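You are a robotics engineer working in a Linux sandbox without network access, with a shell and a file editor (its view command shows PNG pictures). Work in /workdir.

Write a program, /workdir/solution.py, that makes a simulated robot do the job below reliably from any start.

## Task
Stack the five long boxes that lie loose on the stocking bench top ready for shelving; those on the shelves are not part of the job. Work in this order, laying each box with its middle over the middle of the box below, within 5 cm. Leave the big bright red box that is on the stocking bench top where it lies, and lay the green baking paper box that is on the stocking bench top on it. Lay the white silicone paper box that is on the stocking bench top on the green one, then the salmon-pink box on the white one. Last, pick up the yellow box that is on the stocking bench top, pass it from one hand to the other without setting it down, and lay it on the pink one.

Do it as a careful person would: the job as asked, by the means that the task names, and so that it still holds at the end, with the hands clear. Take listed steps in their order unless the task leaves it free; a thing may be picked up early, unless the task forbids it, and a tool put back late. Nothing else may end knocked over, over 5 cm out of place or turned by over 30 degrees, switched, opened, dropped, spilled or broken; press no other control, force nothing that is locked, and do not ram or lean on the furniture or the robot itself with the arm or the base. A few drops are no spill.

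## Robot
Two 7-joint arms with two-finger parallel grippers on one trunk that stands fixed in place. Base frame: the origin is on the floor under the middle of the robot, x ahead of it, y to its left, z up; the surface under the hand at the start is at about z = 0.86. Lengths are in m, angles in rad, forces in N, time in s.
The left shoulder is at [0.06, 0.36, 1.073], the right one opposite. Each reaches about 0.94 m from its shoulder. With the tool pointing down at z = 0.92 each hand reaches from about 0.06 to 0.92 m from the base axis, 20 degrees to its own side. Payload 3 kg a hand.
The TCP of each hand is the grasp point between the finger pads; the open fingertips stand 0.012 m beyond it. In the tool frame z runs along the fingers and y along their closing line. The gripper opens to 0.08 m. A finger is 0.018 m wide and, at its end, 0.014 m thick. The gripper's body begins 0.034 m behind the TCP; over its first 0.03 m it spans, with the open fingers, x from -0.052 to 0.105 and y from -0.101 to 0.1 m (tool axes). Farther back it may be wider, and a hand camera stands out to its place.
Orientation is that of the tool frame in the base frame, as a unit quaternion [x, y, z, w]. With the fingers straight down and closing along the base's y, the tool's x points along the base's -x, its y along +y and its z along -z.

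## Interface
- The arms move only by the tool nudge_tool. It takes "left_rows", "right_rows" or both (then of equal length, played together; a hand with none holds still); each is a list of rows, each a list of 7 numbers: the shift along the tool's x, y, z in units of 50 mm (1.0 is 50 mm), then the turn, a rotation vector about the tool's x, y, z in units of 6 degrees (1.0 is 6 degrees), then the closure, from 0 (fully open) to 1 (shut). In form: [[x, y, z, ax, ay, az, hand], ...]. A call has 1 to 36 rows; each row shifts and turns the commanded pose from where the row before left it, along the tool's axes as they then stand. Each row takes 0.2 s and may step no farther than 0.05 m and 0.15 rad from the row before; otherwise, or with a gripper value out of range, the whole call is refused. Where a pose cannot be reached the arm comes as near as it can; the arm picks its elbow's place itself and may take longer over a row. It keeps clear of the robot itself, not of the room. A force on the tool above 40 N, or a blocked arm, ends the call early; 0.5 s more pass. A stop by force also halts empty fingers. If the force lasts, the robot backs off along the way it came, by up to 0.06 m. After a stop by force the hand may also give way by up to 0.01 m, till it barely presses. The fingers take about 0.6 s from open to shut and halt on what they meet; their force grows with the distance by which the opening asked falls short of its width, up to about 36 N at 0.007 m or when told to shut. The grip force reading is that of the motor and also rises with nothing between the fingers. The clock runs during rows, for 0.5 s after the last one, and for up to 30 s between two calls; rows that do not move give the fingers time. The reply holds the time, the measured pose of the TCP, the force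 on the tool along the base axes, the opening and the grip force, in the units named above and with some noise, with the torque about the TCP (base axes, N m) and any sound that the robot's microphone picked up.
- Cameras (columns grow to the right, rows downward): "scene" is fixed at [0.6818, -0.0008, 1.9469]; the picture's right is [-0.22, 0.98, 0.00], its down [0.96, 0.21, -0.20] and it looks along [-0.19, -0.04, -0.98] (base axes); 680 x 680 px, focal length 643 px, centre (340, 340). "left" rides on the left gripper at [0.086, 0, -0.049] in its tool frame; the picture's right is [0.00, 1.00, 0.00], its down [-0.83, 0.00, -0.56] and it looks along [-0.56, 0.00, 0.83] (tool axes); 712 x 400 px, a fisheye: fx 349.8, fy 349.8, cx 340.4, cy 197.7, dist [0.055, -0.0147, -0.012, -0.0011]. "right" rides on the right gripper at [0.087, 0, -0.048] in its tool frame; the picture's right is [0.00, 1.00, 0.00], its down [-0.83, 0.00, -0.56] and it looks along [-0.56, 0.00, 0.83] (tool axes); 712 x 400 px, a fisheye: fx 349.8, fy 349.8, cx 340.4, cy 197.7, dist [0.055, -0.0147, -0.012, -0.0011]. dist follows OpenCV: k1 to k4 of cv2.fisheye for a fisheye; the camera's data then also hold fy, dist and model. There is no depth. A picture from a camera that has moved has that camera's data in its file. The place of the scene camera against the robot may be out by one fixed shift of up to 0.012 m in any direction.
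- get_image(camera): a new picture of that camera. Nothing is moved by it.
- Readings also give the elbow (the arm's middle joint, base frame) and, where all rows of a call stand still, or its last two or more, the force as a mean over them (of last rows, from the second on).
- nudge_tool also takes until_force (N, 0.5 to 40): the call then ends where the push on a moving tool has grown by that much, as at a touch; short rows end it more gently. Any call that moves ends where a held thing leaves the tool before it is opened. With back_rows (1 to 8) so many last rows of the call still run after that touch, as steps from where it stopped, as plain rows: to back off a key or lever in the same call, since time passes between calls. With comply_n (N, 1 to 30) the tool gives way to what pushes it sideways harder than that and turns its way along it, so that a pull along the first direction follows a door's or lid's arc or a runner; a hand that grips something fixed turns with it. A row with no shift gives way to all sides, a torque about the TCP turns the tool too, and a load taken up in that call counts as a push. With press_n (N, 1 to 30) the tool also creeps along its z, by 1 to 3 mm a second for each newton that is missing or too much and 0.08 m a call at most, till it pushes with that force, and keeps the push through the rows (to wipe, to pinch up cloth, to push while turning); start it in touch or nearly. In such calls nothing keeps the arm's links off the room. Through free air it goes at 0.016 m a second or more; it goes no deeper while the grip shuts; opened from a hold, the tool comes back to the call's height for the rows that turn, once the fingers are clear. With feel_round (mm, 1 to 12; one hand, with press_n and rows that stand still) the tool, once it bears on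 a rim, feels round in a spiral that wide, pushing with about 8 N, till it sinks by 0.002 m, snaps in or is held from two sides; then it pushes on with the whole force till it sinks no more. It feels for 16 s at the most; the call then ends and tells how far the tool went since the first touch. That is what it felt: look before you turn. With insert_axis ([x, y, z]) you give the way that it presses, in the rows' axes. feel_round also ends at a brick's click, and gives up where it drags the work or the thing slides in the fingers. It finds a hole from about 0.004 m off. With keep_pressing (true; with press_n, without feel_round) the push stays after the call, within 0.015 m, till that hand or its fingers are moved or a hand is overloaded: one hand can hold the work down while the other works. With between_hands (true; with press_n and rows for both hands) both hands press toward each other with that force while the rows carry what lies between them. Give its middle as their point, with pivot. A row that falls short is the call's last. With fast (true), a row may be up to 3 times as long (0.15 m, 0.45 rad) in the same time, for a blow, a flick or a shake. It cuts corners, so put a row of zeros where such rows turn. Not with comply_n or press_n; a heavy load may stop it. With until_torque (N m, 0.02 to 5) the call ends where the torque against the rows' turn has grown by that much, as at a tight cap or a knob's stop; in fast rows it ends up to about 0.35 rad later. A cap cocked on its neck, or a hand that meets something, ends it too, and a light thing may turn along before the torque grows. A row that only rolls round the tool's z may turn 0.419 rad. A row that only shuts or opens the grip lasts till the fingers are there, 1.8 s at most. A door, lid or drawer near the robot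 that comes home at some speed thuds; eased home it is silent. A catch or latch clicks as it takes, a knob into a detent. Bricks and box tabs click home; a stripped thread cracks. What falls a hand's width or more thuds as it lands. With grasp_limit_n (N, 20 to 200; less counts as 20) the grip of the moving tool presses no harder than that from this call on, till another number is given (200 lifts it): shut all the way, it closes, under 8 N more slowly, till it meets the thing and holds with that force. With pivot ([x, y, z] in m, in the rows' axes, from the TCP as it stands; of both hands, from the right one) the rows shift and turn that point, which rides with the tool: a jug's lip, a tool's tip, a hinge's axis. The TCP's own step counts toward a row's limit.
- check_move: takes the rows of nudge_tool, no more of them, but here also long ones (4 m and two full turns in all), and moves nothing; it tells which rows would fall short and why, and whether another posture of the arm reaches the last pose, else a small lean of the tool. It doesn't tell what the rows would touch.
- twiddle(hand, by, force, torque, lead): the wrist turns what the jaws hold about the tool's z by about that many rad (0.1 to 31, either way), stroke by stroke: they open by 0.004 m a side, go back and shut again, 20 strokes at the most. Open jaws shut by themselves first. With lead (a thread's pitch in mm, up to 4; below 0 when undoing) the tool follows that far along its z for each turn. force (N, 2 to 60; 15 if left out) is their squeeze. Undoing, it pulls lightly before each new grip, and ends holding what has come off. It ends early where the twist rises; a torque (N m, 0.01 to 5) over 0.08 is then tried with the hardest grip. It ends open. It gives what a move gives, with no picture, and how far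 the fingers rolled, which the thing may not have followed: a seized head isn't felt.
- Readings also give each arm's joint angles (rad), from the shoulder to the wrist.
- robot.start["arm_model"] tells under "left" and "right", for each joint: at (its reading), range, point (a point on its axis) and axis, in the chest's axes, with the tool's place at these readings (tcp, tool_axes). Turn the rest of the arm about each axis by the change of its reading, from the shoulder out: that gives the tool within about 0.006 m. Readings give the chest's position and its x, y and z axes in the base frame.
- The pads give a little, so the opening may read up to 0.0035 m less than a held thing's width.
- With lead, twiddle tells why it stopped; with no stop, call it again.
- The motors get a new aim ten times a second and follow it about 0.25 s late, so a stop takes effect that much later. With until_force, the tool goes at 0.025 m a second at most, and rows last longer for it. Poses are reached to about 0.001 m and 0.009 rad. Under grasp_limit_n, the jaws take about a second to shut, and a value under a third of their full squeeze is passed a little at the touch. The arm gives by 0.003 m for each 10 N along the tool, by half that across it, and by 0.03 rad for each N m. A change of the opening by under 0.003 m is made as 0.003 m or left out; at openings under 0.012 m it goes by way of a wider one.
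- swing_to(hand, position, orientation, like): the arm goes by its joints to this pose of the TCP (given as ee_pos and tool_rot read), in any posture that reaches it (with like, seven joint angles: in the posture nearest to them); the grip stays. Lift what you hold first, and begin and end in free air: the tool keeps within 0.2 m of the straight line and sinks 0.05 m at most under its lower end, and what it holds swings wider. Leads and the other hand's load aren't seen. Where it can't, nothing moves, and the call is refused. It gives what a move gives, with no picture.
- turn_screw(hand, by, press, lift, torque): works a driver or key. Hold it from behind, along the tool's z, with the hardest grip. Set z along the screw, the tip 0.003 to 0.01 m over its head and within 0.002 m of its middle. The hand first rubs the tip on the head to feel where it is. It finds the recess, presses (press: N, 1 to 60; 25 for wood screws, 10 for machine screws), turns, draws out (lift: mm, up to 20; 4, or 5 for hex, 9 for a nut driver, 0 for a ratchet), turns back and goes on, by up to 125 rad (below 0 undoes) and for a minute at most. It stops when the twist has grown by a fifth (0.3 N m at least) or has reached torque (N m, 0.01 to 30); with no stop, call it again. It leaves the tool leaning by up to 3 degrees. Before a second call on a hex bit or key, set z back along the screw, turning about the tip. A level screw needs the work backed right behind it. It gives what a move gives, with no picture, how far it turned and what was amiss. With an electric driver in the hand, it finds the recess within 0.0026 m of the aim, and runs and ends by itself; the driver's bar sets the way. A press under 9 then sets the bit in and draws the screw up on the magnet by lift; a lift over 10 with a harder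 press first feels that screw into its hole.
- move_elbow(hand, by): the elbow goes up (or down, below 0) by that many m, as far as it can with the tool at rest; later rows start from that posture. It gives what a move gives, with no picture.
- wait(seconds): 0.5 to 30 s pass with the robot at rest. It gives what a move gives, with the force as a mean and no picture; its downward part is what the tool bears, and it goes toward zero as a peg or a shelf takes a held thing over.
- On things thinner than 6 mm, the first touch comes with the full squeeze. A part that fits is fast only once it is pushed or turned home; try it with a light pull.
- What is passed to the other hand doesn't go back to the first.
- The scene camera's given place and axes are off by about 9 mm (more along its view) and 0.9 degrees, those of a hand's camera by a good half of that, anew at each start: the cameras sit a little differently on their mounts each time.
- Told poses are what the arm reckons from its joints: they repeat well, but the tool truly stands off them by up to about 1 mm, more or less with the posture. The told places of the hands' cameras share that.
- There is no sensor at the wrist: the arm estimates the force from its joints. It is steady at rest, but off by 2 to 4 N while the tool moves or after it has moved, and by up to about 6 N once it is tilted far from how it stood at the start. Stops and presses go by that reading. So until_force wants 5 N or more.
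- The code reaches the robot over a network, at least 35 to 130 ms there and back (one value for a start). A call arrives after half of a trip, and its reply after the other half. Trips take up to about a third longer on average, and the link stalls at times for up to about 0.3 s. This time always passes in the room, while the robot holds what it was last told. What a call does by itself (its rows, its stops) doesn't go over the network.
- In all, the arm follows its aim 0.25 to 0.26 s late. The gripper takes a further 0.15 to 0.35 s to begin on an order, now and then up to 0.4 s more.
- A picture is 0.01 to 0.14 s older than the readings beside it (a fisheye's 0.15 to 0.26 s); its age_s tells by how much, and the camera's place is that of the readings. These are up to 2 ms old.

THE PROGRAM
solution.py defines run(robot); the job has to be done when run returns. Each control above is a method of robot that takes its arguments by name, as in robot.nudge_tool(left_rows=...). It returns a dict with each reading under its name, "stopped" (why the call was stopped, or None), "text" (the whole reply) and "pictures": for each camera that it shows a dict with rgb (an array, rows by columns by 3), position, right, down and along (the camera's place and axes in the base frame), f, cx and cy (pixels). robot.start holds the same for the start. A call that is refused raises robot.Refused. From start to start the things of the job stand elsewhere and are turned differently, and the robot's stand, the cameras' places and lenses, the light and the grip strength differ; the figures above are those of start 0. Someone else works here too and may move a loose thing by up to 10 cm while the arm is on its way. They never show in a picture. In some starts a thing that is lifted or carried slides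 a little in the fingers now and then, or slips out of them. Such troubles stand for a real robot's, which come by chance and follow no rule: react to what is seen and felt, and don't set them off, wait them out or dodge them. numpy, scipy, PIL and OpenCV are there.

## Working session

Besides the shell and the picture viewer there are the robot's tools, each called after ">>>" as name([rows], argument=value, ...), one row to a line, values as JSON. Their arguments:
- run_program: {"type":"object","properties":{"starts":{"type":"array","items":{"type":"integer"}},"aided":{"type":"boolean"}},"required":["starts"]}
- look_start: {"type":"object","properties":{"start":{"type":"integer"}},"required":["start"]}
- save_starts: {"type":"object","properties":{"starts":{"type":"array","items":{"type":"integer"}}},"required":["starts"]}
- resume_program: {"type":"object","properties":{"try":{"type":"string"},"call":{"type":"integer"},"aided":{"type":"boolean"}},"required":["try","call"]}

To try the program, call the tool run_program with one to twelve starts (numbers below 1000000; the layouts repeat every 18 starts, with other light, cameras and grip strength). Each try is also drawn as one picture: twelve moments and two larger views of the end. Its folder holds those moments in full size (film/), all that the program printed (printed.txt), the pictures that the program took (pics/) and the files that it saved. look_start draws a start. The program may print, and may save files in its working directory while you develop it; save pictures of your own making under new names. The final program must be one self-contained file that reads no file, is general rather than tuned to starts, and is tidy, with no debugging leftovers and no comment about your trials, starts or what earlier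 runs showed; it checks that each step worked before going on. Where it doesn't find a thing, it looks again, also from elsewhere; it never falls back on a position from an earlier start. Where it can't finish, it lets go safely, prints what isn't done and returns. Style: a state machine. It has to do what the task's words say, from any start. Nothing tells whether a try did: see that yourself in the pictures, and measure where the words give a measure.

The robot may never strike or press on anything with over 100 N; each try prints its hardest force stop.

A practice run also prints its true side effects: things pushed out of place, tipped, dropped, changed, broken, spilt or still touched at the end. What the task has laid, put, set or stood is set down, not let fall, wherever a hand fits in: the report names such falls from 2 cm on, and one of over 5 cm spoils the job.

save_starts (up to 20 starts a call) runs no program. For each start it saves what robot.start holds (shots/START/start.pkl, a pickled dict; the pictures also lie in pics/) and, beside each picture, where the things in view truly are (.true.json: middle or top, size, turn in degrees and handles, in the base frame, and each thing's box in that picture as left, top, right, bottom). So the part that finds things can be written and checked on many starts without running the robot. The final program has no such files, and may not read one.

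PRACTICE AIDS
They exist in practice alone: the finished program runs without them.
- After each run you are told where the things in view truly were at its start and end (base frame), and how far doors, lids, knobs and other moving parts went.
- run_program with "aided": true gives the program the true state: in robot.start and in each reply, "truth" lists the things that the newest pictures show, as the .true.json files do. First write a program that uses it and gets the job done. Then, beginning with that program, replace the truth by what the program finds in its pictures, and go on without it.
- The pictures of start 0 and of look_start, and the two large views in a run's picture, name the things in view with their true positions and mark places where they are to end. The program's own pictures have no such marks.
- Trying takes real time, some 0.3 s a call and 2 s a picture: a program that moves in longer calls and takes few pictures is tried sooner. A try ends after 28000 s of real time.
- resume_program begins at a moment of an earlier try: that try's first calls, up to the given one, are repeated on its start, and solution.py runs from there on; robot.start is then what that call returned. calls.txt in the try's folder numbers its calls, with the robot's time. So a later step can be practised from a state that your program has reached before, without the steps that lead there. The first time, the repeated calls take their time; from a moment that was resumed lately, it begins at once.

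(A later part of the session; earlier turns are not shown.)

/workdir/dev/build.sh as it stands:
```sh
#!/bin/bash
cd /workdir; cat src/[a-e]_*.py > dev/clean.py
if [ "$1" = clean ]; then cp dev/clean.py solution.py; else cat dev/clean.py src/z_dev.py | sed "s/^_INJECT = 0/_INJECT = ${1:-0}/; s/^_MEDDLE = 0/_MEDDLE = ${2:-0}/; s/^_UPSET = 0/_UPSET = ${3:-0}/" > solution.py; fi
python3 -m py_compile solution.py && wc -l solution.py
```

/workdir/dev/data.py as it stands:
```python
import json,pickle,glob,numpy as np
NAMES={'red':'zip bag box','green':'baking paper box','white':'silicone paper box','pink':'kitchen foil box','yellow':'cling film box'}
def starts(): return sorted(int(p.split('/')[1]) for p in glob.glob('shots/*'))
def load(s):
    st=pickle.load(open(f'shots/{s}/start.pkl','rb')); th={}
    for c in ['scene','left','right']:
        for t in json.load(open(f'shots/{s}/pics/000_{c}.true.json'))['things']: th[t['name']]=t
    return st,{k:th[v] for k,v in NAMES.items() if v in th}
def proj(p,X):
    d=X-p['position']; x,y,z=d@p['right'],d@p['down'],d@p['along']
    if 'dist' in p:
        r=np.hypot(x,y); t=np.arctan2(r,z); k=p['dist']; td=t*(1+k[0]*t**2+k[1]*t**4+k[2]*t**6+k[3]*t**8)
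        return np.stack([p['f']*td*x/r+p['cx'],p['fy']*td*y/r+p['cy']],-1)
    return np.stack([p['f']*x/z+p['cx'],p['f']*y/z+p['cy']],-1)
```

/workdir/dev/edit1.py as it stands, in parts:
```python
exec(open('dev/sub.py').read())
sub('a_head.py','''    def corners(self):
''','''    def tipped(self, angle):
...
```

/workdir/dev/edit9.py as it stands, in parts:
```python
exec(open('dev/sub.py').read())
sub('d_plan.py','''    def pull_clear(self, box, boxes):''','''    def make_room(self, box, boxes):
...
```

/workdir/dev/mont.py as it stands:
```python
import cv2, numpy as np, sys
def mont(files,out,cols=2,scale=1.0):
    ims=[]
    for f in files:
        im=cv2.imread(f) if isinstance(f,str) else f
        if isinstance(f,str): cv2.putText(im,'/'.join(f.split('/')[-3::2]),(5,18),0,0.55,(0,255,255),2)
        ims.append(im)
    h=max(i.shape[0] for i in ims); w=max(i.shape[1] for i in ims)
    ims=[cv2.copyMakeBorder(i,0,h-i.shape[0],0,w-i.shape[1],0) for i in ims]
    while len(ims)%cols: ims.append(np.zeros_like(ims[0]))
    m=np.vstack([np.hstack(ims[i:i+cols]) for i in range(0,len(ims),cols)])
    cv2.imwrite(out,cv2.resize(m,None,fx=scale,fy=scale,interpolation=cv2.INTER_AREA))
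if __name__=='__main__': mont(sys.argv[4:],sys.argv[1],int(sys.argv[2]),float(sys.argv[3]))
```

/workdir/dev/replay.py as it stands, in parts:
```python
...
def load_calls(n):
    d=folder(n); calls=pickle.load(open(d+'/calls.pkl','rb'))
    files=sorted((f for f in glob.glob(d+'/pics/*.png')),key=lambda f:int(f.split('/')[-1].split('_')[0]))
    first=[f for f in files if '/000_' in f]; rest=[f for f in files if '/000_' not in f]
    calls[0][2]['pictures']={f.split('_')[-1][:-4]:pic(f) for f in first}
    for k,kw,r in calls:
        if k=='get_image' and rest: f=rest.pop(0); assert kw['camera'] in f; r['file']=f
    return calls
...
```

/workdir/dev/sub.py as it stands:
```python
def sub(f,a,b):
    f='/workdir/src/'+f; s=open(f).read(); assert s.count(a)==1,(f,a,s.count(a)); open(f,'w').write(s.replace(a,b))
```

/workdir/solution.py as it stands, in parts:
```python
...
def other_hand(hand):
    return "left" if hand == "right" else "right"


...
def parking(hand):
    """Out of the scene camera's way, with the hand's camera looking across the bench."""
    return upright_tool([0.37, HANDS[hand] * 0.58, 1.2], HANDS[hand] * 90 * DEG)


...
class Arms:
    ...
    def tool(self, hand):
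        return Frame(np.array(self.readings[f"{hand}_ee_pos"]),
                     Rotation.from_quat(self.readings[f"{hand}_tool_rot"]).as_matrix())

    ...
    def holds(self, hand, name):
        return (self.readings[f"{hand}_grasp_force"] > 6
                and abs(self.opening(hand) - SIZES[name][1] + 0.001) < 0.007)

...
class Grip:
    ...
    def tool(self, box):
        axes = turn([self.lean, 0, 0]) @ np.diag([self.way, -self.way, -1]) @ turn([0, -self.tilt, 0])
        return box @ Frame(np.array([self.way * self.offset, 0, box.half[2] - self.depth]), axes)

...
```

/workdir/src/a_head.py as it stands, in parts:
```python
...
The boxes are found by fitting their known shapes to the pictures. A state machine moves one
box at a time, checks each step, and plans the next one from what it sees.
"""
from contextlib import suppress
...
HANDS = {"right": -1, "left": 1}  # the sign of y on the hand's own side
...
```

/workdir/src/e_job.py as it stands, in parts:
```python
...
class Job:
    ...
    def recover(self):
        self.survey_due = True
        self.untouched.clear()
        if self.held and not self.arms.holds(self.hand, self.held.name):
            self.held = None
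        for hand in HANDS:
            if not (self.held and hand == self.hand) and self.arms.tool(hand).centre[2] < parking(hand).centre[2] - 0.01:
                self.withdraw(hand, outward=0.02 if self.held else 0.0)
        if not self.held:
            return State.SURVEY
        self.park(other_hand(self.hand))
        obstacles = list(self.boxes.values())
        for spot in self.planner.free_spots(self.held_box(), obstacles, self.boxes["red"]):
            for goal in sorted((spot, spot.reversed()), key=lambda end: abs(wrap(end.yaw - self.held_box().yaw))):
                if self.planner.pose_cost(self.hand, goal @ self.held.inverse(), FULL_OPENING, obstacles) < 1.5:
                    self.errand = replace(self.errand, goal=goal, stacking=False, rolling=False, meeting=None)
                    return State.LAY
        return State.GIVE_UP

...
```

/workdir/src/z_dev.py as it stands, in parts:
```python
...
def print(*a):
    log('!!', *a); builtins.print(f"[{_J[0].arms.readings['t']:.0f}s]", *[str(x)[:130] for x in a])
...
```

>>> run_program(starts=[300,307,308,311,313,317], aided=true)

```text
start 300: the program ran to its end; ended at 409 s after 236 calls; force stops 0; side effects: none; picture: runs/047_start300/film.png
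truly, at the start (base frame, m): baking paper box middle [0.407, -0.368, 0.889], turned 73.0 degrees; zip bag box middle [0.543, -0.29, 0.891], turned -90.0 degrees; silicone paper box middle [0.726, -0.367, 0.885], turned -85.0 degrees; kitchen foil box middle [0.655, 0.08, 0.888], turned -90.0 degrees; cling film box middle [0.434, 0.182, 0.885], turned 48.0 degrees; front carton flap middle [0.794, 0.055, 1.007], turned to 128.0 degrees (shut 0.0, open 150.0); delivery note middle [0.61, 0.27, 0.86], turned -94.0 degrees; rubber stamp middle [0.73, 0.265, 0.899], turned -82.0 degrees
truly, at the end (base frame, m): baking paper box middle [0.542, -0.289, 0.951], turned 90.0 degrees; zip bag box middle [0.543, -0.29, 0.891], turned -90.0 degrees; silicone paper box middle [0.542, -0.287, 1.004], turned 89.0 degrees; kitchen foil box middle [0.54, -0.286, 1.057], turned -91.0 degrees; cling film box middle [0.538, -0.287, 1.109], turned 89.0 degrees; sponge middle [0.42, 0.55, 0.876]; ink pad middle [0.42, 0.4, 0.868], turned -90.0 degrees; kitchen scale middle [0.655, 0.605, 0.869], turned 0.0 degrees
truly, parts that move: front carton flap turns from 0 (shut) to 150 (open) degrees: 128 at the start, 128 to 128 on the way, 128 at the end; right carton flap turns from 0 (shut) to 150 (open) degrees: 112 at the start, 112 to 112 on the way, 112 at the end; left carton flap turns from 0 (shut) to 150 (open) degrees: 108 at the start, 108 to 108 on the way, 108 at the end; clear key slides from 0 (shut) to 4 (open) mm: -0 at the start, -0 to -0 on the way, -0 at the end; print key slides from 0 (shut) to 4 (open) mm: -0 at the start, -0 to -0 on the way, -0 at the end; kitchen scale tare button slides from 0 (shut) to 2 (open) mm: -0 at the start, -0 to -0 on the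 way, -0 at the end; station power switch turns from -12 (shut) to 12 (open) degrees: 12 at the start, 12 to 12 on the way, 12 at the end
[48s] Setback in sight: staged
[182s] Setback in sight: staged
[356s] Setback in lay: the right hand did not get there: injected in row 2 of 13
[409s] The five boxes are stacked.

start 307: the program ran to its end; ended at 499 s after 266 calls; force stops 0; side effects: none; picture: runs/047_start307/film.png
truly, at the start (base frame, m): baking paper box middle [0.413, -0.263, 0.889], turned -94.0 degrees; zip bag box middle [0.566, -0.36, 0.891], turned 94.0 degrees; silicone paper box middle [0.709, -0.268, 0.885], turned -87.0 degrees; kitchen foil box middle [0.705, 0.18, 0.888], turned -90.0 degrees; cling film box middle [0.467, 0.108, 0.885], turned 6.0 degrees; front carton flap middle [0.844, 0.155, 1.007], turned to 128.0 degrees (shut 0.0, open 150.0); delivery note middle [0.66, 0.37, 0.86], turned -94.0 degrees; rubber stamp middle [0.78, 0.365, 0.899], turned -82.0 degrees; handle bag roll middle [0.929, 0.157, 0.935], turned -90.0 degrees; handle bag roll middle [0.902, 0.157, 0.89], turned -90.0 degrees; right carton flap middle [0.955, -0.019, 1.01], turned to 112.0 degrees (shut 0.0, open 150.0); left carton flap middle [0.955, 0.326, 1.011], turned to 108.0 degrees (shut 0.0, open 150.0); open carton middle [0.955, 0.155, 0.916], turned -90.0 degrees; handle bag roll middle [0.981, 0.155, 0.935], turned -90.0 degrees
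truly, at the end (base frame, m): baking paper box middle [0.567, -0.36, 0.951], turned -86.0 degrees; zip bag box middle [0.566, -0.36, 0.891], turned 94.0 degrees; silicone paper box middle [0.567, -0.36, 1.004], turned -86.0 degrees; kitchen foil box middle [0.568, -0.359, 1.057], turned -86.0 degrees; cling film box middle [0.569, -0.352, 1.109], turned -86.0 degrees; sponge middle [0.47, 0.65, 0.876]; ink pad middle [0.47, 0.5, 0.868], turned -90.0 degrees
truly, parts that move: front carton flap turns from 0 (shut) to 150 (open) degrees: 128 at the start, 128 to 128.1 on the way, 128.1 at the end; right carton flap turns from 0 (shut) to 150 (open) degrees: 112 at the start, 112 to 112 on the way, 112 at the end; left carton flap turns from 0 (shut) to 150 (open) degrees: 108 at the start, 108 to 108 on the way, 108 at the end; clear key slides from 0 (shut) to 4 (open) mm: -0 at the start, -0 to -0 on the way, -0 at the end; back carton flap turns from 0 (shut) to 150 (open) degrees: 102 at the start, 102 to 102 on the way, 102 at the end; station power switch turns from -12 (shut) to 12 (open) degrees: 12 at the start, 12 to 12 on the way, 12 at the end; top bench drawer slides from 0 (shut) to 400 (open) mm: 0 at the start, 0 to 0 on the way, 0 at the end
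[149s] Setback in sight: staged
[264s] Setback in lay: the right hand did not get there: injected in row 4 of 13
[357s] Setback in sight: staged
[499s] The five boxes are stacked.

start 308: the program ran to its end; ended at 673 s after 331 calls; force stops 1, the hardest at 40 N; side effects: none; picture: runs/047_start308/film.png
truly, at the start (base frame, m): baking paper box middle [0.528, 0.048, 0.889], turned 3.0 degrees; zip bag box middle [0.591, -0.198, 0.891], turned 102.0 degrees; silicone paper box middle [0.78, -0.118, 0.885], turned -88.0 degrees; kitchen foil box middle [0.705, 0.28, 0.888], turned -90.0 degrees; cling film box middle [0.509, 0.205, 0.885], turned -29.0 degrees; front carton flap middle [0.844, 0.255, 1.007], turned to 128.0 degrees (shut 0.0, open 150.0); delivery note middle [0.66, 0.47, 0.86], turned -94.0 degrees; rubber stamp middle [0.78, 0.465, 0.899], turned -82.0 degrees; ink pad middle [0.47, 0.6, 0.868], turned -90.0 degrees
truly, at the end (base frame, m): baking paper box middle [0.592, -0.198, 0.951], turned -78.0 degrees; zip bag box middle [0.591, -0.198, 0.891], turned 102.0 degrees; silicone paper box middle [0.592, -0.195, 1.004], turned -78.0 degrees; kitchen foil box middle [0.594, -0.194, 1.057], turned -78.0 degrees; cling film box middle [0.597, -0.194, 1.109], turned -78.0 degrees; ink pad middle [0.47, 0.6, 0.868], turned -90.0 degrees; sponge middle [0.47, 0.75, 0.876]
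truly, parts that move: front carton flap turns from 0 (shut) to 150 (open) degrees: 128 at the start, 128 to 128 on the way, 128 at the end; right carton flap turns from 0 (shut) to 150 (open) degrees: 112 at the start, 112 to 112 on the way, 112 at the end; right cupboard door turns from 0 (shut) to 105 (open) degrees: 0 at the start, 0 to 0 on the way, 0 at the end; left carton flap turns from 0 (shut) to 150 (open) degrees: 108 at the start, 108 to 108 on the way, 108 at the end; clear key slides from 0 (shut) to 4 (open) mm: -0 at the start, -0 to -0 on the way, -0 at the end; print key slides from 0 (shut) to 4 (open) mm: -0 at the start, -0 to -0 on the way, -0 at the end; station power switch turns from -12 (shut) to 12 (open) degrees: 12 at the start, 12 to 12 on the way, 12 at the end; kitchen scale tare button slides from 0 (shut) to 2 (open) mm: -0 at the start, -0 to -0 on the way, -0 at the end
[52s] Setback in sight: staged
[341s] Setback in sight: staged
[448s] Setback in lay: the left hand did not get there: injected in row 1 of 7
[512s] Setback in pull: the pink box would not be drawn aside: stopped in row 18 (right hand): the force on the tool passed its limit at 
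[672s] The five boxes are stacked.

start 311: the program ran to its end; ended at 394 s after 220 calls; force stops 1, the hardest at 40 N; side effects: none; picture: runs/047_start311/film.png
truly, at the start (base frame, m): baking paper box middle [0.447, -0.324, 0.889], turned 110.0 degrees; zip bag box middle [0.593, -0.29, 0.891], turned -90.0 degrees; silicone paper box middle [0.759, -0.269, 0.885], turned 89.0 degrees; kitchen foil box middle [0.705, 0.08, 0.888], turned -90.0 degrees; cling film box middle [0.498, 0.028, 0.885], turned -40.0 degrees; front carton flap middle [0.844, 0.055, 1.007], turned to 128.0 degrees (shut 0.0, open 150.0); rubber stamp middle [0.78, 0.265, 0.899], turned -82.0 degrees; delivery note middle [0.66, 0.27, 0.86], turned -94.0 degrees; left carton flap middle [0.955, 0.226, 1.011], turned to 108.0 degrees (shut 0.0, open 150.0); handle bag roll middle [0.981, 0.055, 0.935], turned -90.0 degrees; open carton middle [0.955, 0.055, 0.916], turned -90.0 degrees; right carton flap middle [0.955, -0.119, 1.01], turned to 112.0 degrees (shut 0.0, open 150.0); clear key middle [0.843, 0.354, 0.901], slid to -0.0 (shut 0.0, open 0.004); back carton flap middle [1.05, 0.055, 1.016], turned to 102.0 degrees (shut 0.0, open 150.0); station power switch middle [0.883, 0.381, 0.901], turned to 12.0 degrees (shut -12.0, open 12.0); print key middle [0.843, 0.412, 0.901], slid to -0.0 (shut 0.0, open 0.004)
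truly, at the end (base frame, m): baking paper box middle [0.594, -0.29, 0.95], turned 90.0 degrees; zip bag box middle [0.593, -0.29, 0.891], turned -90.0 degrees; silicone paper box middle [0.594, -0.29, 1.004], turned 90.0 degrees; kitchen foil box middle [0.594, -0.292, 1.056], turned 90.0 degrees; cling film box middle [0.595, -0.293, 1.109], turned -90.0 degrees; ink pad middle [0.47, 0.4, 0.868], turned -90.0 degrees
truly, parts that move: front carton flap turns from 0 (shut) to 150 (open) degrees: 128 at the start, 128 to 128.1 on the way, 128.1 at the end; left carton flap turns from 0 (shut) to 150 (open) degrees: 108 at the start, 108 to 108 on the way, 108 at the end; right carton flap turns from 0 (shut) to 150 (open) degrees: 112 at the start, 112 to 112 on the way, 112 at the end; clear key slides from 0 (shut) to 4 (open) mm: -0 at the start, -0 to -0 on the way, -0 at the end; back carton flap turns from 0 (shut) to 150 (open) degrees: 102 at the start, 102 to 102 on the way, 102 at the end; station power switch turns from -12 (shut) to 12 (open) degrees: 12 at the start, 12 to 12 on the way, 12 at the end; print key slides from 0 (shut) to 4 (open) mm: -0 at the start, -0 to -0 on the way, -0 at the end; kitchen scale tare button slides from 0 (shut) to 2 (open) mm: -0 at the start, -0 to -0 on the way, -0 at the end
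[63s] Setback in grasp: the white box sat badly in the fingers
[138s] Setback in sight: staged
[315s] Setback in lay: the right hand did not get there: injected in row 6 of 12
[394s] The five boxes are stacked.

start 313: the program ran to its end; ended at 628 s after 347 calls; force stops 0; side effects: none; picture: runs/047_start313/film.png
truly, at the start (base frame, m): baking paper box middle [0.397, -0.354, 0.889], turned -89.0 degrees; zip bag box middle [0.543, -0.29, 0.891], turned -90.0 degrees; silicone paper box middle [0.645, -0.387, 0.885], turned 101.0 degrees; kitchen foil box middle [0.655, 0.08, 0.888], turned -90.0 degrees; cling film box middle [0.444, 0.012, 0.885], turned -178.0 degrees; front carton flap middle [0.794, 0.055, 1.007], turned to 128.0 degrees (shut 0.0, open 150.0); delivery note middle [0.61, 0.27, 0.86], turned -94.0 degrees; rubber stamp middle [0.73, 0.265, 0.899], turned -82.0 degrees
truly, at the end (base frame, m): baking paper box middle [0.542, -0.289, 0.951], turned -90.0 degrees; zip bag box middle [0.543, -0.29, 0.891], turned -90.0 degrees; silicone paper box middle [0.539, -0.29, 1.004], turned 91.0 degrees; kitchen foil box middle [0.536, -0.291, 1.057], turned 91.0 degrees; cling film box middle [0.536, -0.294, 1.109], turned -89.0 degrees; sponge middle [0.42, 0.55, 0.876]; ink pad middle [0.42, 0.4, 0.868], turned -90.0 degrees; kitchen scale middle [0.655, 0.605, 0.869], turned 0.0 degrees
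truly, parts that move: front carton flap turns from 0 (shut) to 150 (open) degrees: 128 at the start, 128 to 128 on the way, 128 at the end; right carton flap turns from 0 (shut) to 150 (open) degrees: 112 at the start, 112 to 112 on the way, 112 at the end; left carton flap turns from 0 (shut) to 150 (open) degrees: 108 at the start, 108 to 108 on the way, 108 at the end; clear key slides from 0 (shut) to 4 (open) mm: -0 at the start, -0 to -0 on the way, -0 at the end; print key slides from 0 (shut) to 4 (open) mm: -0 at the start, -0 to -0 on the way, -0 at the end; station power switch turns from -12 (shut) to 12 (open) degrees: 12 at the start, 12 to 12 on the way, 12 at the end; kitchen scale tare button slides from 0 (shut) to 2 (open) mm: -0 at the start, -0 to -0 on the way, -0 at the end
[56s] Setback in aim: the right hand did not get there: stopped in row 7 (right hand): the held thing left the tool; the commanded pose 
[96s] Setback in lay: the right hand did not get there: injected in row 2 of 11
[215s] Setback in sight: staged
[393s] Setback in sight: staged
[448s] Setback in roll: the left hand did not get there: stopped in row 36 (left hand): the held thing left the tool; the commanded pose 
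[628s] The five boxes are stacked.

start 317: the program ran to its end; ended at 353 s after 203 calls; force stops 0; side effects: none; picture: runs/047_start317/film.png
truly, at the start (base frame, m): baking paper box middle [0.364, -0.094, 0.889], turned 102.0 degrees; zip bag box middle [0.543, -0.09, 0.891], turned -90.0 degrees; silicone paper box middle [0.697, -0.067, 0.885], turned -95.0 degrees; kitchen foil box middle [0.655, 0.28, 0.888], turned -90.0 degrees; cling film box middle [0.464, 0.343, 0.885], turned -72.0 degrees; front carton flap middle [0.794, 0.255, 1.007], turned to 128.0 degrees (shut 0.0, open 150.0); delivery note middle [0.61, 0.47, 0.86], turned -94.0 degrees; rubber stamp middle [0.73, 0.465, 0.899], turned -82.0 degrees; right carton flap middle [0.905, 0.081, 1.01], turned to 112.0 degrees (shut 0.0, open 150.0); display tray middle [0.915, -0.15, 0.88], turned -89.0 degrees; handle bag roll middle [0.879, 0.257, 0.935], turned -90.0 degrees; left carton flap middle [0.905, 0.426, 1.011], turned to 108.0 degrees (shut 0.0, open 150.0); handle bag roll middle [0.852, 0.257, 0.89], turned -90.0 degrees; small bag roll middle [0.91, -0.385, 0.886], turned 1.0 degrees; handle bag roll middle [0.931, 0.255, 0.935], turned -90.0 degrees; open carton middle [0.905, 0.255, 0.916], turned -90.0 degrees
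truly, at the end (base frame, m): baking paper box middle [0.544, -0.09, 0.95], turned 90.0 degrees; zip bag box middle [0.543, -0.09, 0.891], turned -90.0 degrees; silicone paper box middle [0.543, -0.089, 1.004], turned -90.0 degrees; kitchen foil box middle [0.542, -0.088, 1.057], turned -90.0 degrees; cling film box middle [0.542, -0.087, 1.109], turned 90.0 degrees; ink pad middle [0.42, 0.6, 0.868], turned -90.0 degrees; delivery note middle [0.602, 0.469, 0.86], turned -94.0 degrees
truly, parts that move: front carton flap turns from 0 (shut) to 150 (open) degrees: 128 at the start, 128 to 128.1 on the way, 128.1 at the end; right carton flap turns from 0 (shut) to 150 (open) degrees: 112 at the start, 112 to 112 on the way, 112 at the end; left carton flap turns from 0 (shut) to 150 (open) degrees: 108 at the start, 108 to 108 on the way, 108 at the end; clear key slides from 0 (shut) to 4 (open) mm: -0 at the start, -0 to -0 on the way, -0 at the end; back carton flap turns from 0 (shut) to 150 (open) degrees: 102 at the start, 102 to 102 on the way, 102 at the end; station power switch turns from -12 (shut) to 12 (open) degrees: 12 at the start, 12 to 12 on the way, 12 at the end; print key slides from 0 (shut) to 4 (open) mm: -0 at the start, -0 to -0 on the way, -0 at the end; kitchen scale tare button slides from 0 (shut) to 2 (open) mm: -0 at the start, -0 to -0 on the way, -0 at the end
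[90s] Setback in aim: the left hand did not get there: stopped in row 5 (left hand): the held thing left the tool; the commanded pose is
[176s] Setback in sight: staged
[298s] Setback in lay: the right hand did not get there: injected in row 3 of 12
[353s] The five boxes are stacked.
```

```bash
cd /workdir; python3 dev/sum.py 47 | grep -v "^ *$\|err \|staged$" | cut -c1-175
```

```text
047_start300 gR[0,.015,.08,0,0] 
      FELL staged green x1 call 25 {'centre': [0.541, -0.614, 0.889], 'yaw': -16.0, 'tilt': 90}
      gR 
      inspect   t65 call33 cpu0.5 green FELL? tilt 90 -> roll [ 0.58 -0.66] by right [(1, 0.25), (0, 0.0)]
      gR 
      inspect   t110 call59 cpu0.2 green FELL? tilt 0 -> stack [(1, 0.0), (0, 0.0), (-1, 0.01), (0, -0.02)]
      wR 
      FELL staged white x1 call 100 {'centre': [0.605, -0.616, 0.885], 'yaw': -15.0, 'tilt': 90}
      wR 
      inspect   t198 call108 cpu0.4 white FELL? tilt 90 -> roll [ 0.59 -0.67] by right [(1, 0.29), (0, -0.0)]
      wR 
      inspect   t243 call134 cpu0.2 white FELL? tilt 0 -> stack [(1, 0.01), (0, -0.01), (-1, -0.03), (0, 0.0)]
      pR yL[.047,.018,.08,14.0,0] 
      FELL yellow {'centre': [0.377, -0.278, 0.885], 'yaw': 91.0, 'tilt': 0}
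      yR 
      inspect   t376 call213 cpu0.2 yellow FELL? tilt 0 -> stack [(1, -0.07), (0, -0.01), (-1, 0.02), (0, -0.03)]
047_start307 gR wR pL>[0,.019,.08,0,0] pR 
      FELL staged pink x1 call 86 {'centre': [0.663, -0.045, 0.887], 'yaw': 14.0, 'tilt': 90}
      pR[0,.019,.08,0,0] 
      inspect   t179 call98 cpu0.9 pink FELL? tilt 90 -> roll [ 0.65 -0.09] by right [(1, 0.0), (0, -0.01), (-1, 0.24), (0, -0.0)]
      pR 
      inspect   t240 call127 cpu0.4 pink FELL? tilt 0 -> stack [(1, 0.01), (0, -0.0), (-1, -0.02), (0, -0.0)]
      FELL pink {'centre': [0.716, -0.351, 0.887], 'yaw': -86.0, 'tilt': 0}
      pR 
      inspect   t285 call150 cpu0.2 pink FELL? tilt 0 -> stack [(1, -0.0), (0, 0.01), (-1, -0.0), (0, -0.01)]
      yL[.047,.018,.08,14.0,0] 
      FELL staged yellow x1 call 192 {'centre': [0.487, 0.099, 0.885], 'yaw': -105.0, 'tilt': 90}
      yL[.047,.018,.08,14.0,0] 
      inspect   t378 call202 cpu0.6 yellow FELL? tilt 90 -> roll [0.43 0.11] by right [(1, 0.01), (0, -0.01), (-1, 0.25), (0, -0.0)]
      yL[.047,.018,.08,14.0,0] 
      inspect   t436 call230 cpu0.2 yellow FELL? tilt 0 -> stack [(1, 0.03), (0, 0.0), (-1, -0.05), (0, -0.03)]
047_start308 gR[0,.019,.08,0,0] 
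      FELL staged green x1 call 25 {'centre': [0.424, -0.259, 0.889], 'yaw': -90.0, 'tilt': 90}
      gR 
      inspect   t70 call33 cpu0.9 green FELL? tilt 90 -> roll [ 0.48 -0.26] by left [(1, 0.2), (0, 0.02)]
      gR 
      inspect   t123 call59 cpu0.5 green FELL? tilt 153 -> roll [ 0.48 -0.26] by left [(1, 0.0), (0, 0.23)]
      gR 
      inspect   t176 call85 cpu0.5 green FELL? tilt 90 -> roll [ 0.48 -0.26] by left [(1, 0.17), (0, 0.0)]
      gR 
      inspect   t234 call113 cpu0.2 green FELL? tilt 0 -> stack [(1, 0.02), (0, -0.02), (-1, 0.01), (0, -0.01)]
      wR pL[.02,.023,.08,0,0] 
      FELL staged pink x1 call 176 {'centre': [0.597, 0.338, 0.887], 'yaw': 149.0, 'tilt': 90}
      pL[.02,.023,.08,0,0] 
      inspect   t362 call186 cpu0.6 pink FELL? tilt 90 -> roll [0.62 0.31] by left [(1, 0.0), (0, -0.01), (-1, 0.23), (0, -0.0)]
      pL[.02,.023,.08,0,0] 
      inspect   t420 call213 cpu0.2 pink FELL? tilt 0 -> stack [(1, 0.0), (0, 0.0), (-1, -0.0), (0, -0.0)]
      FELL pink {'centre': [0.641, -0.14, 0.887], 'yaw': -79.0, 'tilt': 0}
      yR> pR~c6.5_press1,0,28_by_[-0.04__0.2___0.__] 
      MOVED pink call 253 t 511.5 [0.641, -0.14, 0.887] -79.0 -> [0.63, -0.076, 0.887] -78.0 tilt 0 L [0.3681, 0.5799, 1.1982] R [0.6208, -0.0548, 0.9299]
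      stop call 253 stopped in row 18 (right hand): the force on the tool passed its limit at 40 N (the readin at [0.6208, -0.0548, 0.9299] F [1.0, -1.0, 3.6]
      !! Setback in pull: the pink box would not be drawn aside: stopped in row 18 (right hand): the force on the tool passed its limit at 40 N (the readings are from after th
      pR~c5.0_press1,0,36_by_[-0.02__0.08__0.__] 
      MOVED pink call 262 t 538.3 [0.63, -0.076, 0.887] -78.0 -> [0.617, -0.013, 0.887] -78.0 tilt 0 L [0.3682, 0.5797, 1.1982] R [0.6117, 0.0007, 0.9298]
      pL[.038,.018,.08,8,0] 
      inspect   t563 call272 cpu0.2 pink FELL? tilt 0 -> stack [(1, -0.0), (0, -0.01)]
      yR[.047,.018,.08,14.0,0]
047_start311 gR[-.02,.023,.08,0,0] wR 
      !! Setback in grasp: the white box sat badly in the fingers
      wR pR 
      FELL staged pink x1 call 86 {'centre': [0.659, 0.096, 0.887], 'yaw': -45.0, 'tilt': 90}
      pR 
      inspect   t166 call97 cpu1.2 pink FELL? tilt 90 -> roll [0.59 0.13] by left [(1, -0.0), (0, -0.01), (-1, 0.22), (0, -0.0)]
      pR 
      inspect   t230 call126 cpu0.3 pink FELL? tilt 0 -> stack [(1, -0.0), (0, 0.0), (-1, -0.01), (0, 0.0)]
      yL[.047,.018,.08,14.0,0] 
      FELL yellow {'centre': [0.516, -0.29, 0.885], 'yaw': -90.0, 'tilt': 0}
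      yR~c2.6_press-1,0,28_by_[-0.08_-0.____0.__] 
      stop call 185 stopped in row 8 (right hand): the force on the tool passed its limit at 40 N (the reading at [0.5187, -0.2885, 0.9245] F [-1.8, -1.8, 2.3]
      MOVED yellow call 186 t 341.2 [0.516, -0.29, 0.885] -90.0 -> [0.446, -0.289, 0.884] -91.0 tilt 0 L [0.3704, 0.5817, 1.1984] R [0.4461, -0.2879, 0.924]
      yR 
      inspect   t360 call197 cpu0.2 yellow FELL? tilt 0 -> stack [(1, 0.01), (0, 0.01), (-1, -0.05), (0, -0.0)]
047_start313 wR>[.02,.015,.08,0,0] gR gR 
      inspect   t77 call42 cpu0.2 green FELL? tilt 0 -> stack [(1, -0.0), (0, 0.01), (-1, 0.03), (0, -0.02)]
      FELL green {'centre': [0.393, -0.289, 0.889], 'yaw': -90.0, 'tilt': 0}
      gR 
      inspect   t117 call65 cpu0.3 green FELL? tilt 0 -> stack [(1, -0.0), (0, -0.01), (-1, 0.01), (0, -0.02)]
      wR 
      FELL staged white x2 call 126 {'centre': [0.603, -0.599, 0.885], 'yaw': -15.0, 'tilt': 180}
      wR wR 
      inspect   t233 call136 cpu0.8 white FELL? tilt 180 -> roll [ 0.61 -0.55] by right [(1, 0.0), (0, 0.23)]
      wR 
      inspect   t273 call160 cpu0.4 white FELL? tilt 90 -> roll [ 0.61 -0.55] by right [(1, 0.27), (0, -0.02)]
      wR 
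      inspect   t319 call186 cpu0.2 white FELL? tilt 0 -> stack [(1, -0.03), (0, 0.0), (-1, 0.01), (0, -0.0)]
      pR 
      FELL staged pink x1 call 228 {'centre': [0.522, 0.174, 0.887], 'yaw': -15.0, 'tilt': 90}
      pR 
      inspect   t421 call240 cpu0.8 pink FELL? tilt 90 -> roll [0.51 0.13] by left [(1, -0.0), (0, -0.0), (-1, 0.23), (0, -0.0)]
      pR 
      inspect   t469 call260 cpu0.6 pink FELL? tilt 90 -> roll [0.51 0.13] by left [(1, 0.25), (0, -0.0)]
      pR 
      inspect   t527 call289 cpu0.4 pink FELL? tilt 0 -> stack [(1, -0.01), (0, -0.0), (-1, -0.0), (0, -0.0)]
      yL[.047,.018,.08,14.0,0]
047_start317 gL wL pL pL 
      inspect   t111 call67 cpu0.2 pink FELL? tilt 0 -> stack [(1, 0.03), (0, 0.01), (-1, -0.01), (0, -0.02)]
      yL[.047,.018,.08,14.0,0] 
      FELL staged yellow x1 call 108 {'centre': [0.478, 0.339, 0.885], 'yaw': -75.0, 'tilt': 90}
      yL[.047,.018,.08,14.0,0] 
      inspect   t195 call118 cpu0.5 yellow FELL? tilt 90 -> roll [0.43 0.34] by left [(1, -0.01), (0, -0.03), (-1, 0.24), (0, -0.01)]
      yL[.047,.018,.08,14.0,0] 
      inspect   t250 call144 cpu0.2 yellow FELL? tilt 0 -> stack [(1, -0.06), (0, 0.01), (-1, 0.01), (0, 0.01)]
      FELL yellow {'centre': [0.39, -0.087, 0.885], 'yaw': 90.0, 'tilt': 0}
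      yR 
      inspect   t318 call180 cpu0.2 yellow FELL? tilt 0 -> stack [(1, -0.08), (0, 0.0), (-1, 0.02), (0, -0.0)]
```

```bash
cd /workdir; python3 - <<'E'
import sys; sys.path.insert(0,'dev')
from replay import *
for n,r,name in (('47:308',range(249,256),'pink'),('47:311',range(181,189),'yellow')):
    calls=load_calls(n)
    for i in r:
        k,kw,q=calls[i]
        if k!='nudge_tool': print(i,k,kw); continue
        t=[(x['centre'],x['tilt']) for x in q.get('truth') or [] if x['name']==NAMES[name]]
        print(i,q['t'],{a:(len(b) if 'rows' in a else b) for a,b in kw.items() if a!='grasp_limit_n'},q['right_ee_pos'],q['right_contact_force'],q['right_ft_torque'],q['right_gripper_width'],q['right_joint angles'],t,(q['stopped'] or '')[:260])
E
grep -h "force on the tool passed" runs/0[234]*/log.txt | wc -l; grep -l "force on the tool passed" runs/0[234]*/log.txt; grep -h " pull c" runs/0[234]*/log.txt | sed 's/.*press//' | cut -d' ' -f1 | sort | uniq -c
```

```text
249 501.3 {'right_rows': 15} [0.6395, -0.1415, 1.0791] [0.4, 0.6, 1.4] [-0.22, 0.28, 0.17] 0.08 [0.382, 0.208, -0.024, 1.778, 0.01, 1.15, -2.979] [([0.641, -0.14, 0.887], 0)] 
250 get_image {'camera': 'right'}
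251 505.0 {'right_rows': 13} [0.6374, -0.1394, 0.9442] [0.9, 0.0, 2.1] [0.01, 0.11, 0.15] 0.08 [0.4, 0.656, -0.079, 1.4, 0.11, 1.574, -3.035] [([0.641, -0.14, 0.887], 0)] 
252 507.4 {'right_rows': 16, 'until_force': 6} [0.6378, -0.1387, 0.9301] [1.7, 0.7, 2.4] [0.0, 0.02, 0.26] 0.08 [0.398, 0.674, -0.073, 1.408, 0.11, 1.548, -3.035] [([0.641, -0.14, 0.887], 0)] stopped in row 9 (right hand): the force on the tool changed by as much as was asked; the commanded pose now lies on the row's line, as far along as the tool got
253 511.5 {'right_rows': 36, 'press_n': 8} [0.6208, -0.0548, 0.9299] [1.0, -1.0, 3.6] [0.08, 0.2, 0.05] 0.08 [0.466, 0.738, -0.01, 1.299, 0.129, 1.581, -2.909] [([0.63, -0.076, 0.887], 0)] stopped in row 18 (right hand): the force on the tool passed its limit at 40 N (the readings are from after the stop); the commanded pose is now the measured one
254 512.5 {'right_rows': 2} [0.6208, -0.0548, 0.9299] [1.3, -0.6, 3.0] [0.07, 0.16, 0.04] 0.08 [0.466, 0.738, -0.01, 1.299, 0.129, 1.581, -2.909] [([0.63, -0.076, 0.887], 0)] 
255 514.3 {'right_rows': 6} [0.6205, -0.0558, 0.9796] [0.2, 0.5, -0.1] [0.05, -0.05, 0.11] 0.08 [0.456, 0.691, 0.0, 1.25, 0.122, 1.676, -2.896] [([0.63, -0.076, 0.887], 0)] 
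181 325.8 {'right_rows': 7} [0.3688, -0.5802, 1.1988] [0.6, -0.3, 0.4] [0.09, 0.09, 0.16] 0.0797 [-0.463, -0.574, -0.124, 2.295, -0.061, 1.417, -2.129] [([0.516, -0.29, 0.885], 0)] 
182 331.5 {'right_rows': 17} [0.5192, -0.2891, 1.0957] [0.0, -1.7, 1.3] [0.07, 0.1, -0.01] 0.0797 [-0.576, -0.349, 0.67, 2.297, 0.243, 1.131, -0.04] [([0.516, -0.29, 0.885], 0)] 
183 get_image {'camera': 'right'}
184 335.1 {'right_rows': 14} [0.5189, -0.2892, 0.94] [-2.2, -2.4, 0.0] [0.29, -0.15, 0.06] 0.0797 [-0.686, -0.14, 0.942, 2.787, 0.326, -0.038, -0.051] [([0.516, -0.29, 0.885], 0)] 
185 337.3 {'right_rows': 16, 'until_force': 6} [0.5187, -0.2885, 0.9245] [-1.8, -1.8, 2.3] [0.01, 0.04, 0.06] 0.0797 [-1.009, -0.105, 1.239, 2.793, 0.187, -0.094, 0.061] [([0.516, -0.29, 0.885], 0)] stopped in row 8 (right hand): the force on the tool passed its limit at 40 N (the readings are from after the stop); the commanded pose is now the measured one
186 341.2 {'right_rows': 17, 'press_n': 8} [0.4461, -0.2879, 0.924] [6.7, -3.6, 14.5] [0.23, 0.13, 0.33] 0.0797 [-0.213, -0.239, 0.527, 3.016, 0.241, -0.148, 0.079] [([0.446, -0.289, 0.884], 0)] 
187 342.2 {'right_rows': 2} [0.4461, -0.2879, 0.924] [6.1, -3.6, 14.7] [0.24, 0.16, 0.33] 0.0797 [-0.213, -0.239, 0.527, 3.016, 0.241, -0.148, 0.079] [([0.446, -0.289, 0.884], 0)] 
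188 343.9 {'right_rows': 6} [0.4432, -0.2892, 0.9665] [-1.2, -1.4, -2.4] [-0.03, 0.05, 0.13] 0.0797 [-0.082, -0.436, 0.389, 3.012, 0.251, 0.066, 0.063] [([0.445, -0.29, 0.885], 0)] 
14
runs/027_start31/log.txt
runs/029_start81/log.txt
runs/029_start83/log.txt
runs/031_start210/log.txt
runs/039_start0/log.txt
runs/047_start308/log.txt
runs/047_start311/log.txt
      1 -1,-0.05,0
      4 -1,0,0
      5 -1,0,15
      2 -1,0,28
      1 -1,0,36
      9 1,0,0
      1 1,0,15
      2 1,0,28
      1 1,0,36
      1 1,0.05,28
```

```bash
cd /workdir; for f in $(grep -l "force on the tool passed" runs/0[234]*/log.txt); do echo $f; grep -B3 "stop call.*force on the tool passed" $f | grep -v "MOVED\|^--" | cut -c1-200 | head -8; done; ls runs/047_start308 runs/047_start308/film; grep -n "^25[0-4]" runs/047_start308/calls.txt | cut -c1-200
```

```text
runs/027_start31/log.txt
survey    t198 call113 cpu0.8 r(0.643,-0.138,0.891,-90,0.0)e[-2,0,0,0.0,t0] g(0.644,-0.137,0.951,-90,0.0)e[-2,0,0,0.1,t0] w(0.645,-0.136,1.005,90,0.0)e[3,0,1,0.0,t0] p(0.645,-0.135,1.058,-90,0.0)e[0,0
plan      t198 call113 cpu2.6 yellow right pull c2.0 press-1,0,15 by [-0.06 -0.    0.  ]
sight     t205 call115 cpu0.2 y(0.553,-0.134,0.885,-89,0.0)e[-1,1,0,0.5,t0]
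   stop call 117 stopped in row 8 (right hand): the force on the tool passed its limit at 40 N (the reading at [0.5589, -0.1338, 0.9243] F [0.0, 0.0, -0.5]
   stop call 118 stopped in row 3 (right hand): the force on the tool passed its limit at 40 N (the reading at [0.5582, -0.1339, 0.9242] F [0.3, 0.4, 0.6]
runs/029_start81/log.txt
plan      t216 call114 cpu3.2 pink right pull c2.0 press-1,0,15 by [ 0.05 -0.04  0.  ]
sight     t225 call116 cpu0.2 p(0.650,-0.317,0.887,84,0.0)e[-0,-1,0,-0.1,t0]
   stop call 118 stopped in row 10 (right hand): the force on the tool changed by as much as was asked; the at [0.6448, -0.3169, 0.9292] F [-0.5, 0.3, 1.5]
   stop call 119 stopped in row 2 (right hand): the force on the tool passed its limit at 40 N (the reading at [0.644, -0.3175, 0.9292] F [-2.4, -0.6, 2.5]
runs/029_start83/log.txt
survey    t220 call117 cpu1.0 r(0.542,-0.090,0.891,-90,0.0)e[0,-1,0,-0.2,t0] g(0.542,-0.090,0.951,-91,0.0)e[0,-1,0,-0.6,t0] w(0.542,-0.091,1.005,89,0.0)e[-1,1,1,0.4,t0] p(0.542,-0.090,1.058,-91,0.0)e[
plan      t220 call117 cpu2.2 yellow left pull c3.1 press-1,0,36 by [-0.08 -0.    0.  ]
sight     t228 call119 cpu0.4 y(0.473,-0.090,0.885,-89,0.0)e[-0,0,0,-0.1,t0]
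   stop call 121 stopped in row 8 (left hand): the force on the tool passed its limit at 40 N (the readings at [0.4744, -0.0913, 0.9254] F [-1.2, -0.8, 0.7]
runs/031_start210/log.txt
grasp     t174 call102 cpu0.8 held y(0.438,0.185,0.914,48,0.3) F20.2 q[0.855, -0.051, -0.571, 2.539, 0.272, 0.768, -2.229]
!! Setback in pass: the right hand does not see the yellow box in the left one
recover   t190 call109 cpu0.4 held y(0.443,0.161,0.954,90,0.3) F20.3 q[0.799, -0.286, -0.48, 2.702, 0.168, 0.62, -1.372]
   stop call 113 stopped in row 3 (left hand): the force on the tool passed its limit at 43 N (the readings at [0.4436, 0.1818, 0.9165] F [-2.5, 1.3, -4.4]
!! Setback in lay: the left hand did not get there: stopped in row 3 (left hand): the force on the tool passed its limit at 43 N (the readings are from after the stop); the commanded pose is now the m
recover   t194 call113 cpu0.3 held y(0.444,0.142,0.910,90,0.4) F20.5 q[0.892, -0.134, -0.499, 2.7, 0.349, 0.483, -1.484]
   stop call 118 stopped in row 3 (left hand): the force on the tool passed its limit at 40 N (the readings at [0.4423, 0.1798, 0.9116] F [0.0, -1.2, -2.3]
runs/039_start0/log.txt
   stop call 170 stopped in row 11 (left hand): the force on the tool changed by as much as was asked; the  at [0.7228, 0.2, 0.9047] F [0.7, 0.0, -0.6]
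   stop call 172 stopped in row 9 (left hand): the force on the tool passed its limit at 40 N (the readings at [0.6988, 0.2235, 0.9177] F [2.4, 0.9, 1.4]
runs/047_start308/log.txt
sight     t501 call250 cpu0.4 p(0.639,-0.139,0.887,-79,0.0)e[-1,-2,0,0.1,t0]
   stop call 252 stopped in row 9 (right hand): the force on the tool changed by as much as was asked; the  at [0.6378, -0.1387, 0.9301] F [1.7, 0.7, 2.4]
   stop call 253 stopped in row 18 (right hand): the force on the tool passed its limit at 40 N (the readin at [0.6208, -0.0548, 0.9299] F [1.0, -1.0, 3.6]
runs/047_start311/log.txt
survey    t326 call181 cpu1.3 r(0.593,-0.289,0.891,-90,0.0)e[-1,0,0,-0.1,t0] g(0.593,-0.289,0.951,-90,0.0)e[-1,-1,1,-0.3,t0] w(0.594,-0.290,1.005,-90,0.0)e[0,-0,1,-0.1,t0] p(0.594,-0.292,1.058,-90,0.0
plan      t326 call181 cpu1.8 yellow right pull c2.6 press-1,0,28 by [-0.08 -0.    0.  ]
sight     t332 call183 cpu0.3 y(0.517,-0.290,0.885,-90,0.0)e[-0,1,0,0.1,t0]
   stop call 185 stopped in row 8 (right hand): the force on the tool passed its limit at 40 N (the reading at [0.5187, -0.2885, 0.9245] F [-1.8, -1.8, 2.3]
runs/047_start308:
calls.pkl
calls.txt
film
film.png
log.txt
pics
printed.txt
solution.py

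runs/047_start308/film:
00_0s.png
01_45s.png
02_90s.png
03_132s.png
04_195s.png
05_274s.png
06_366s.png
07_446s.png
08_507s.png
09_579s.png
10_622s.png
11_673s.png
250:250 501.5 s get_image
251:251 505.0 s nudge_tool
252:252 507.4 s nudge_tool
253:253 511.5 s nudge_tool
254:254 512.5 s nudge_tool
```

```bash
cd /workdir; dev/build.sh clean; awk 'length>120{print FILENAME": "FNR": "length}' src/[a-e]_*.py; python3 - <<'E'
import ast,re
s=open('/workdir/solution.py').read(); t=ast.parse(s)
names=set()
for n in ast.walk(t):
    if isinstance(n,(ast.FunctionDef,ast.ClassDef)): names.add(n.name)
    if isinstance(n,ast.Name) and isinstance(n.ctx,ast.Store): names.add(n.id)
    if isinstance(n,ast.Attribute) and isinstance(n.ctx,ast.Store): names.add(n.attr)
    if isinstance(n,ast.alias): names.add(n.asname or n.name)
print('once only:',[n for n in names if len(re.findall(r'\b'+re.escape(n)+r'\b',s))<2])
for f in ast.walk(t):
    if isinstance(f,ast.FunctionDef):
        st={n.id for n in ast.walk(f) if isinstance(n,ast.Name) and isinstance(n.ctx,ast.Store)}|{a.arg for a in f.args.args}
        ld={n.id for n in ast.walk(f) if isinstance(n,ast.Name) and isinstance(n.ctx,ast.Load)}
        if st-ld-{'_','self'}: print(f.name,st-ld-{'_','self'})
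print(re.findall(r'.*(?:open\(|truth|trial|debug|start \d|pickle).*',s))
E
diff <(cat src_v2/e_job.py) src/e_job.py
```

```text
1898 solution.py
src/e_job.py: 539: 121
once only: ['__matmul__']
[]
5a6
> MAX_RIGHTINGS = 12
17a19
>     INSPECT = auto()  # if it has fallen, see whether it is still the right way up
22a25
>     ROLL = auto()     # or set it on its edge and let it over, if its lid is not on top
43a47
>         self.fallen = set()     # the names of those that have fallen, and may have rolled over
46a51
>         self.rightings = 0
50,52c55,57
<                  State.PULL: self.pull, State.GRASP: self.grasp, State.PASS: self.pass_over,
<                  State.AIM: self.aim, State.LAY: self.lay, State.VERIFY: self.verify,
<                  State.RECOVER: self.recover}
---
>                  State.INSPECT: self.inspect, State.PULL: self.pull, State.GRASP: self.grasp,
>                  State.PASS: self.pass_over, State.AIM: self.aim, State.LAY: self.lay, State.ROLL: self.roll,
>                  State.VERIFY: self.verify, State.RECOVER: self.recover}
247a253,266
>     def side_of_bottom(self, box):
>         """From which side (1 or -1) the box's bottom is to be seen, there or on top; None if from neither."""
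>         others = self.in_the_way(box.name)
>         for side in (1, -1):
>             stand = self.planner.side_view(box, side, others)
>             if stand:
>                 hand, pose = stand
>                 self.park(other_hand(hand))
>                 self.travel(hand, pose)
>                 view = self.arms.look(hand)
>                 if max(bottom_print(view, box, face, others) for face in (side, 0)) > 0.1:
>                     return side
>         return None
> 
301a321
>         self.fallen |= {self.dropped} | {box.name for box in pile} - set(self.boxes)
352a373,374
>                 if self.errand.stacking and box.name in self.fallen:
>                     return State.INSPECT
355a378,392
>     def inspect(self):
>         box = self.boxes[self.errand.name]
>         side = self.side_of_bottom(box)
>         if side:
>             facing = box if side > 0 else box.reversed()
>             self.rightings += 1
>             for remedy, way in product((self.planner.turn_over, self.planner.make_room), (facing, facing.reversed())):
>                 errand = self.rightings <= MAX_RIGHTINGS and remedy(way, self.boxes)
>                 if errand:
>                     self.boxes[box.name], self.errand, self.hand = way, errand, errand.hand
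>                     return State.SIGHT
>             print(f"Not done: the {box.name} box has rolled over and cannot be turned back.")
>         self.fallen.discard(box.name)
>         return State.SIGHT
> 
395a433,434
>         if self.errand.rolling:
>             return State.ROLL
461a501,517
>     def roll(self):
>         hand, goal = self.hand, self.errand.goal
>         self.travel(hand, within_reach(hand, (goal @ self.held.inverse()).moved(LAY_HEIGHT * UP), 0.003))
>         self.sense_sag()
>         tool = goal.tipped(ROLL_LEAN) @ self.held.inverse()
>         self.arms.move(hand, [tool.moved(0.02 * UP)], 0.025)
>         self.check_hold()
>         if not self.arms.touch_down(hand, tool):
>             raise Setback(f"the {goal.name} box did not come to rest on its edge")
>         self.boxes[goal.name] = goal.rolled(1)
>         self.held = self.dropped = None
>         for opening, pose in zip((SIZES[goal.name][1] + 0.012, FULL_OPENING), roll_stroke(self.arms.aims[hand], goal)):
>             self.arms.set_opening(hand, opening)
>             self.arms.ease_to(hand, pose)
>         self.arms.move(hand, [within_reach(hand, upright_tool(pose.centre + 0.08 * UP, tool.yaw))], 0.03)
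>         return State.VERIFY
> 
492c548
<                     self.errand = replace(self.errand, goal=goal, stacking=False, meeting=None)
---
>                     self.errand = replace(self.errand, goal=goal, stacking=False, rolling=False, meeting=None)
```

```bash
cd /workdir; cat > dev/edit10.py <<'E'
exec(open('dev/sub.py').read())
sub('e_job.py','''        self.fallen |= {self.dropped} | {box.name for box in pile} - set(self.boxes)
''','''        self.fallen.update(box.name for box in pile if box.name not in self.boxes)
''')
sub('e_job.py','''        if self.held and not self.arms.holds(self.hand, self.held.name):
            self.held = None
        for hand in HANDS:
            if not (self.held and hand == self.hand) and self.arms.tool(hand).centre[2] < parking(hand).centre[2] - 0.01:
''','''        if self.held and not self.arms.holds(self.hand, self.held.name):
            self.fallen.add(self.held.name)
            self.held = None
        for hand in [other_hand(self.hand)] if self.held else HANDS:
            if self.arms.tool(hand).centre[2] < parking(hand).centre[2] - 0.01:
''')
sub('e_job.py','''f"Not done: the {box.name} box has rolled over and cannot be turned back."''','''f"The {box.name} box has rolled over and cannot be turned back; it is stacked as it lies."''')
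sub('e_job.py','''    ROLL = auto()     # or set it on its edge and let it over, if its lid is not on top''','''    ROLL = auto()     # or set it on its edge and push it over, to bring its lid back on top''')
sub('a_head.py','''box at a time, checks each step, and plans the next one from what it sees.
''','''box at a time, checks each step, and plans the next one from what it sees. A box that has fallen
is found again, turned the right way up if it has rolled over, and taken anew.
''')
E
python3 dev/edit10.py; dev/build.sh clean; awk 'length>120' solution.py | wc -l; md5sum solution.py; rm -rf src_v3; cp -r src src_v3; cp solution.py dev/solution_v3.py
```

```text
1900 solution.py
0
323b34eaff6d3c5d03b7eefb82b96777  solution.py
```

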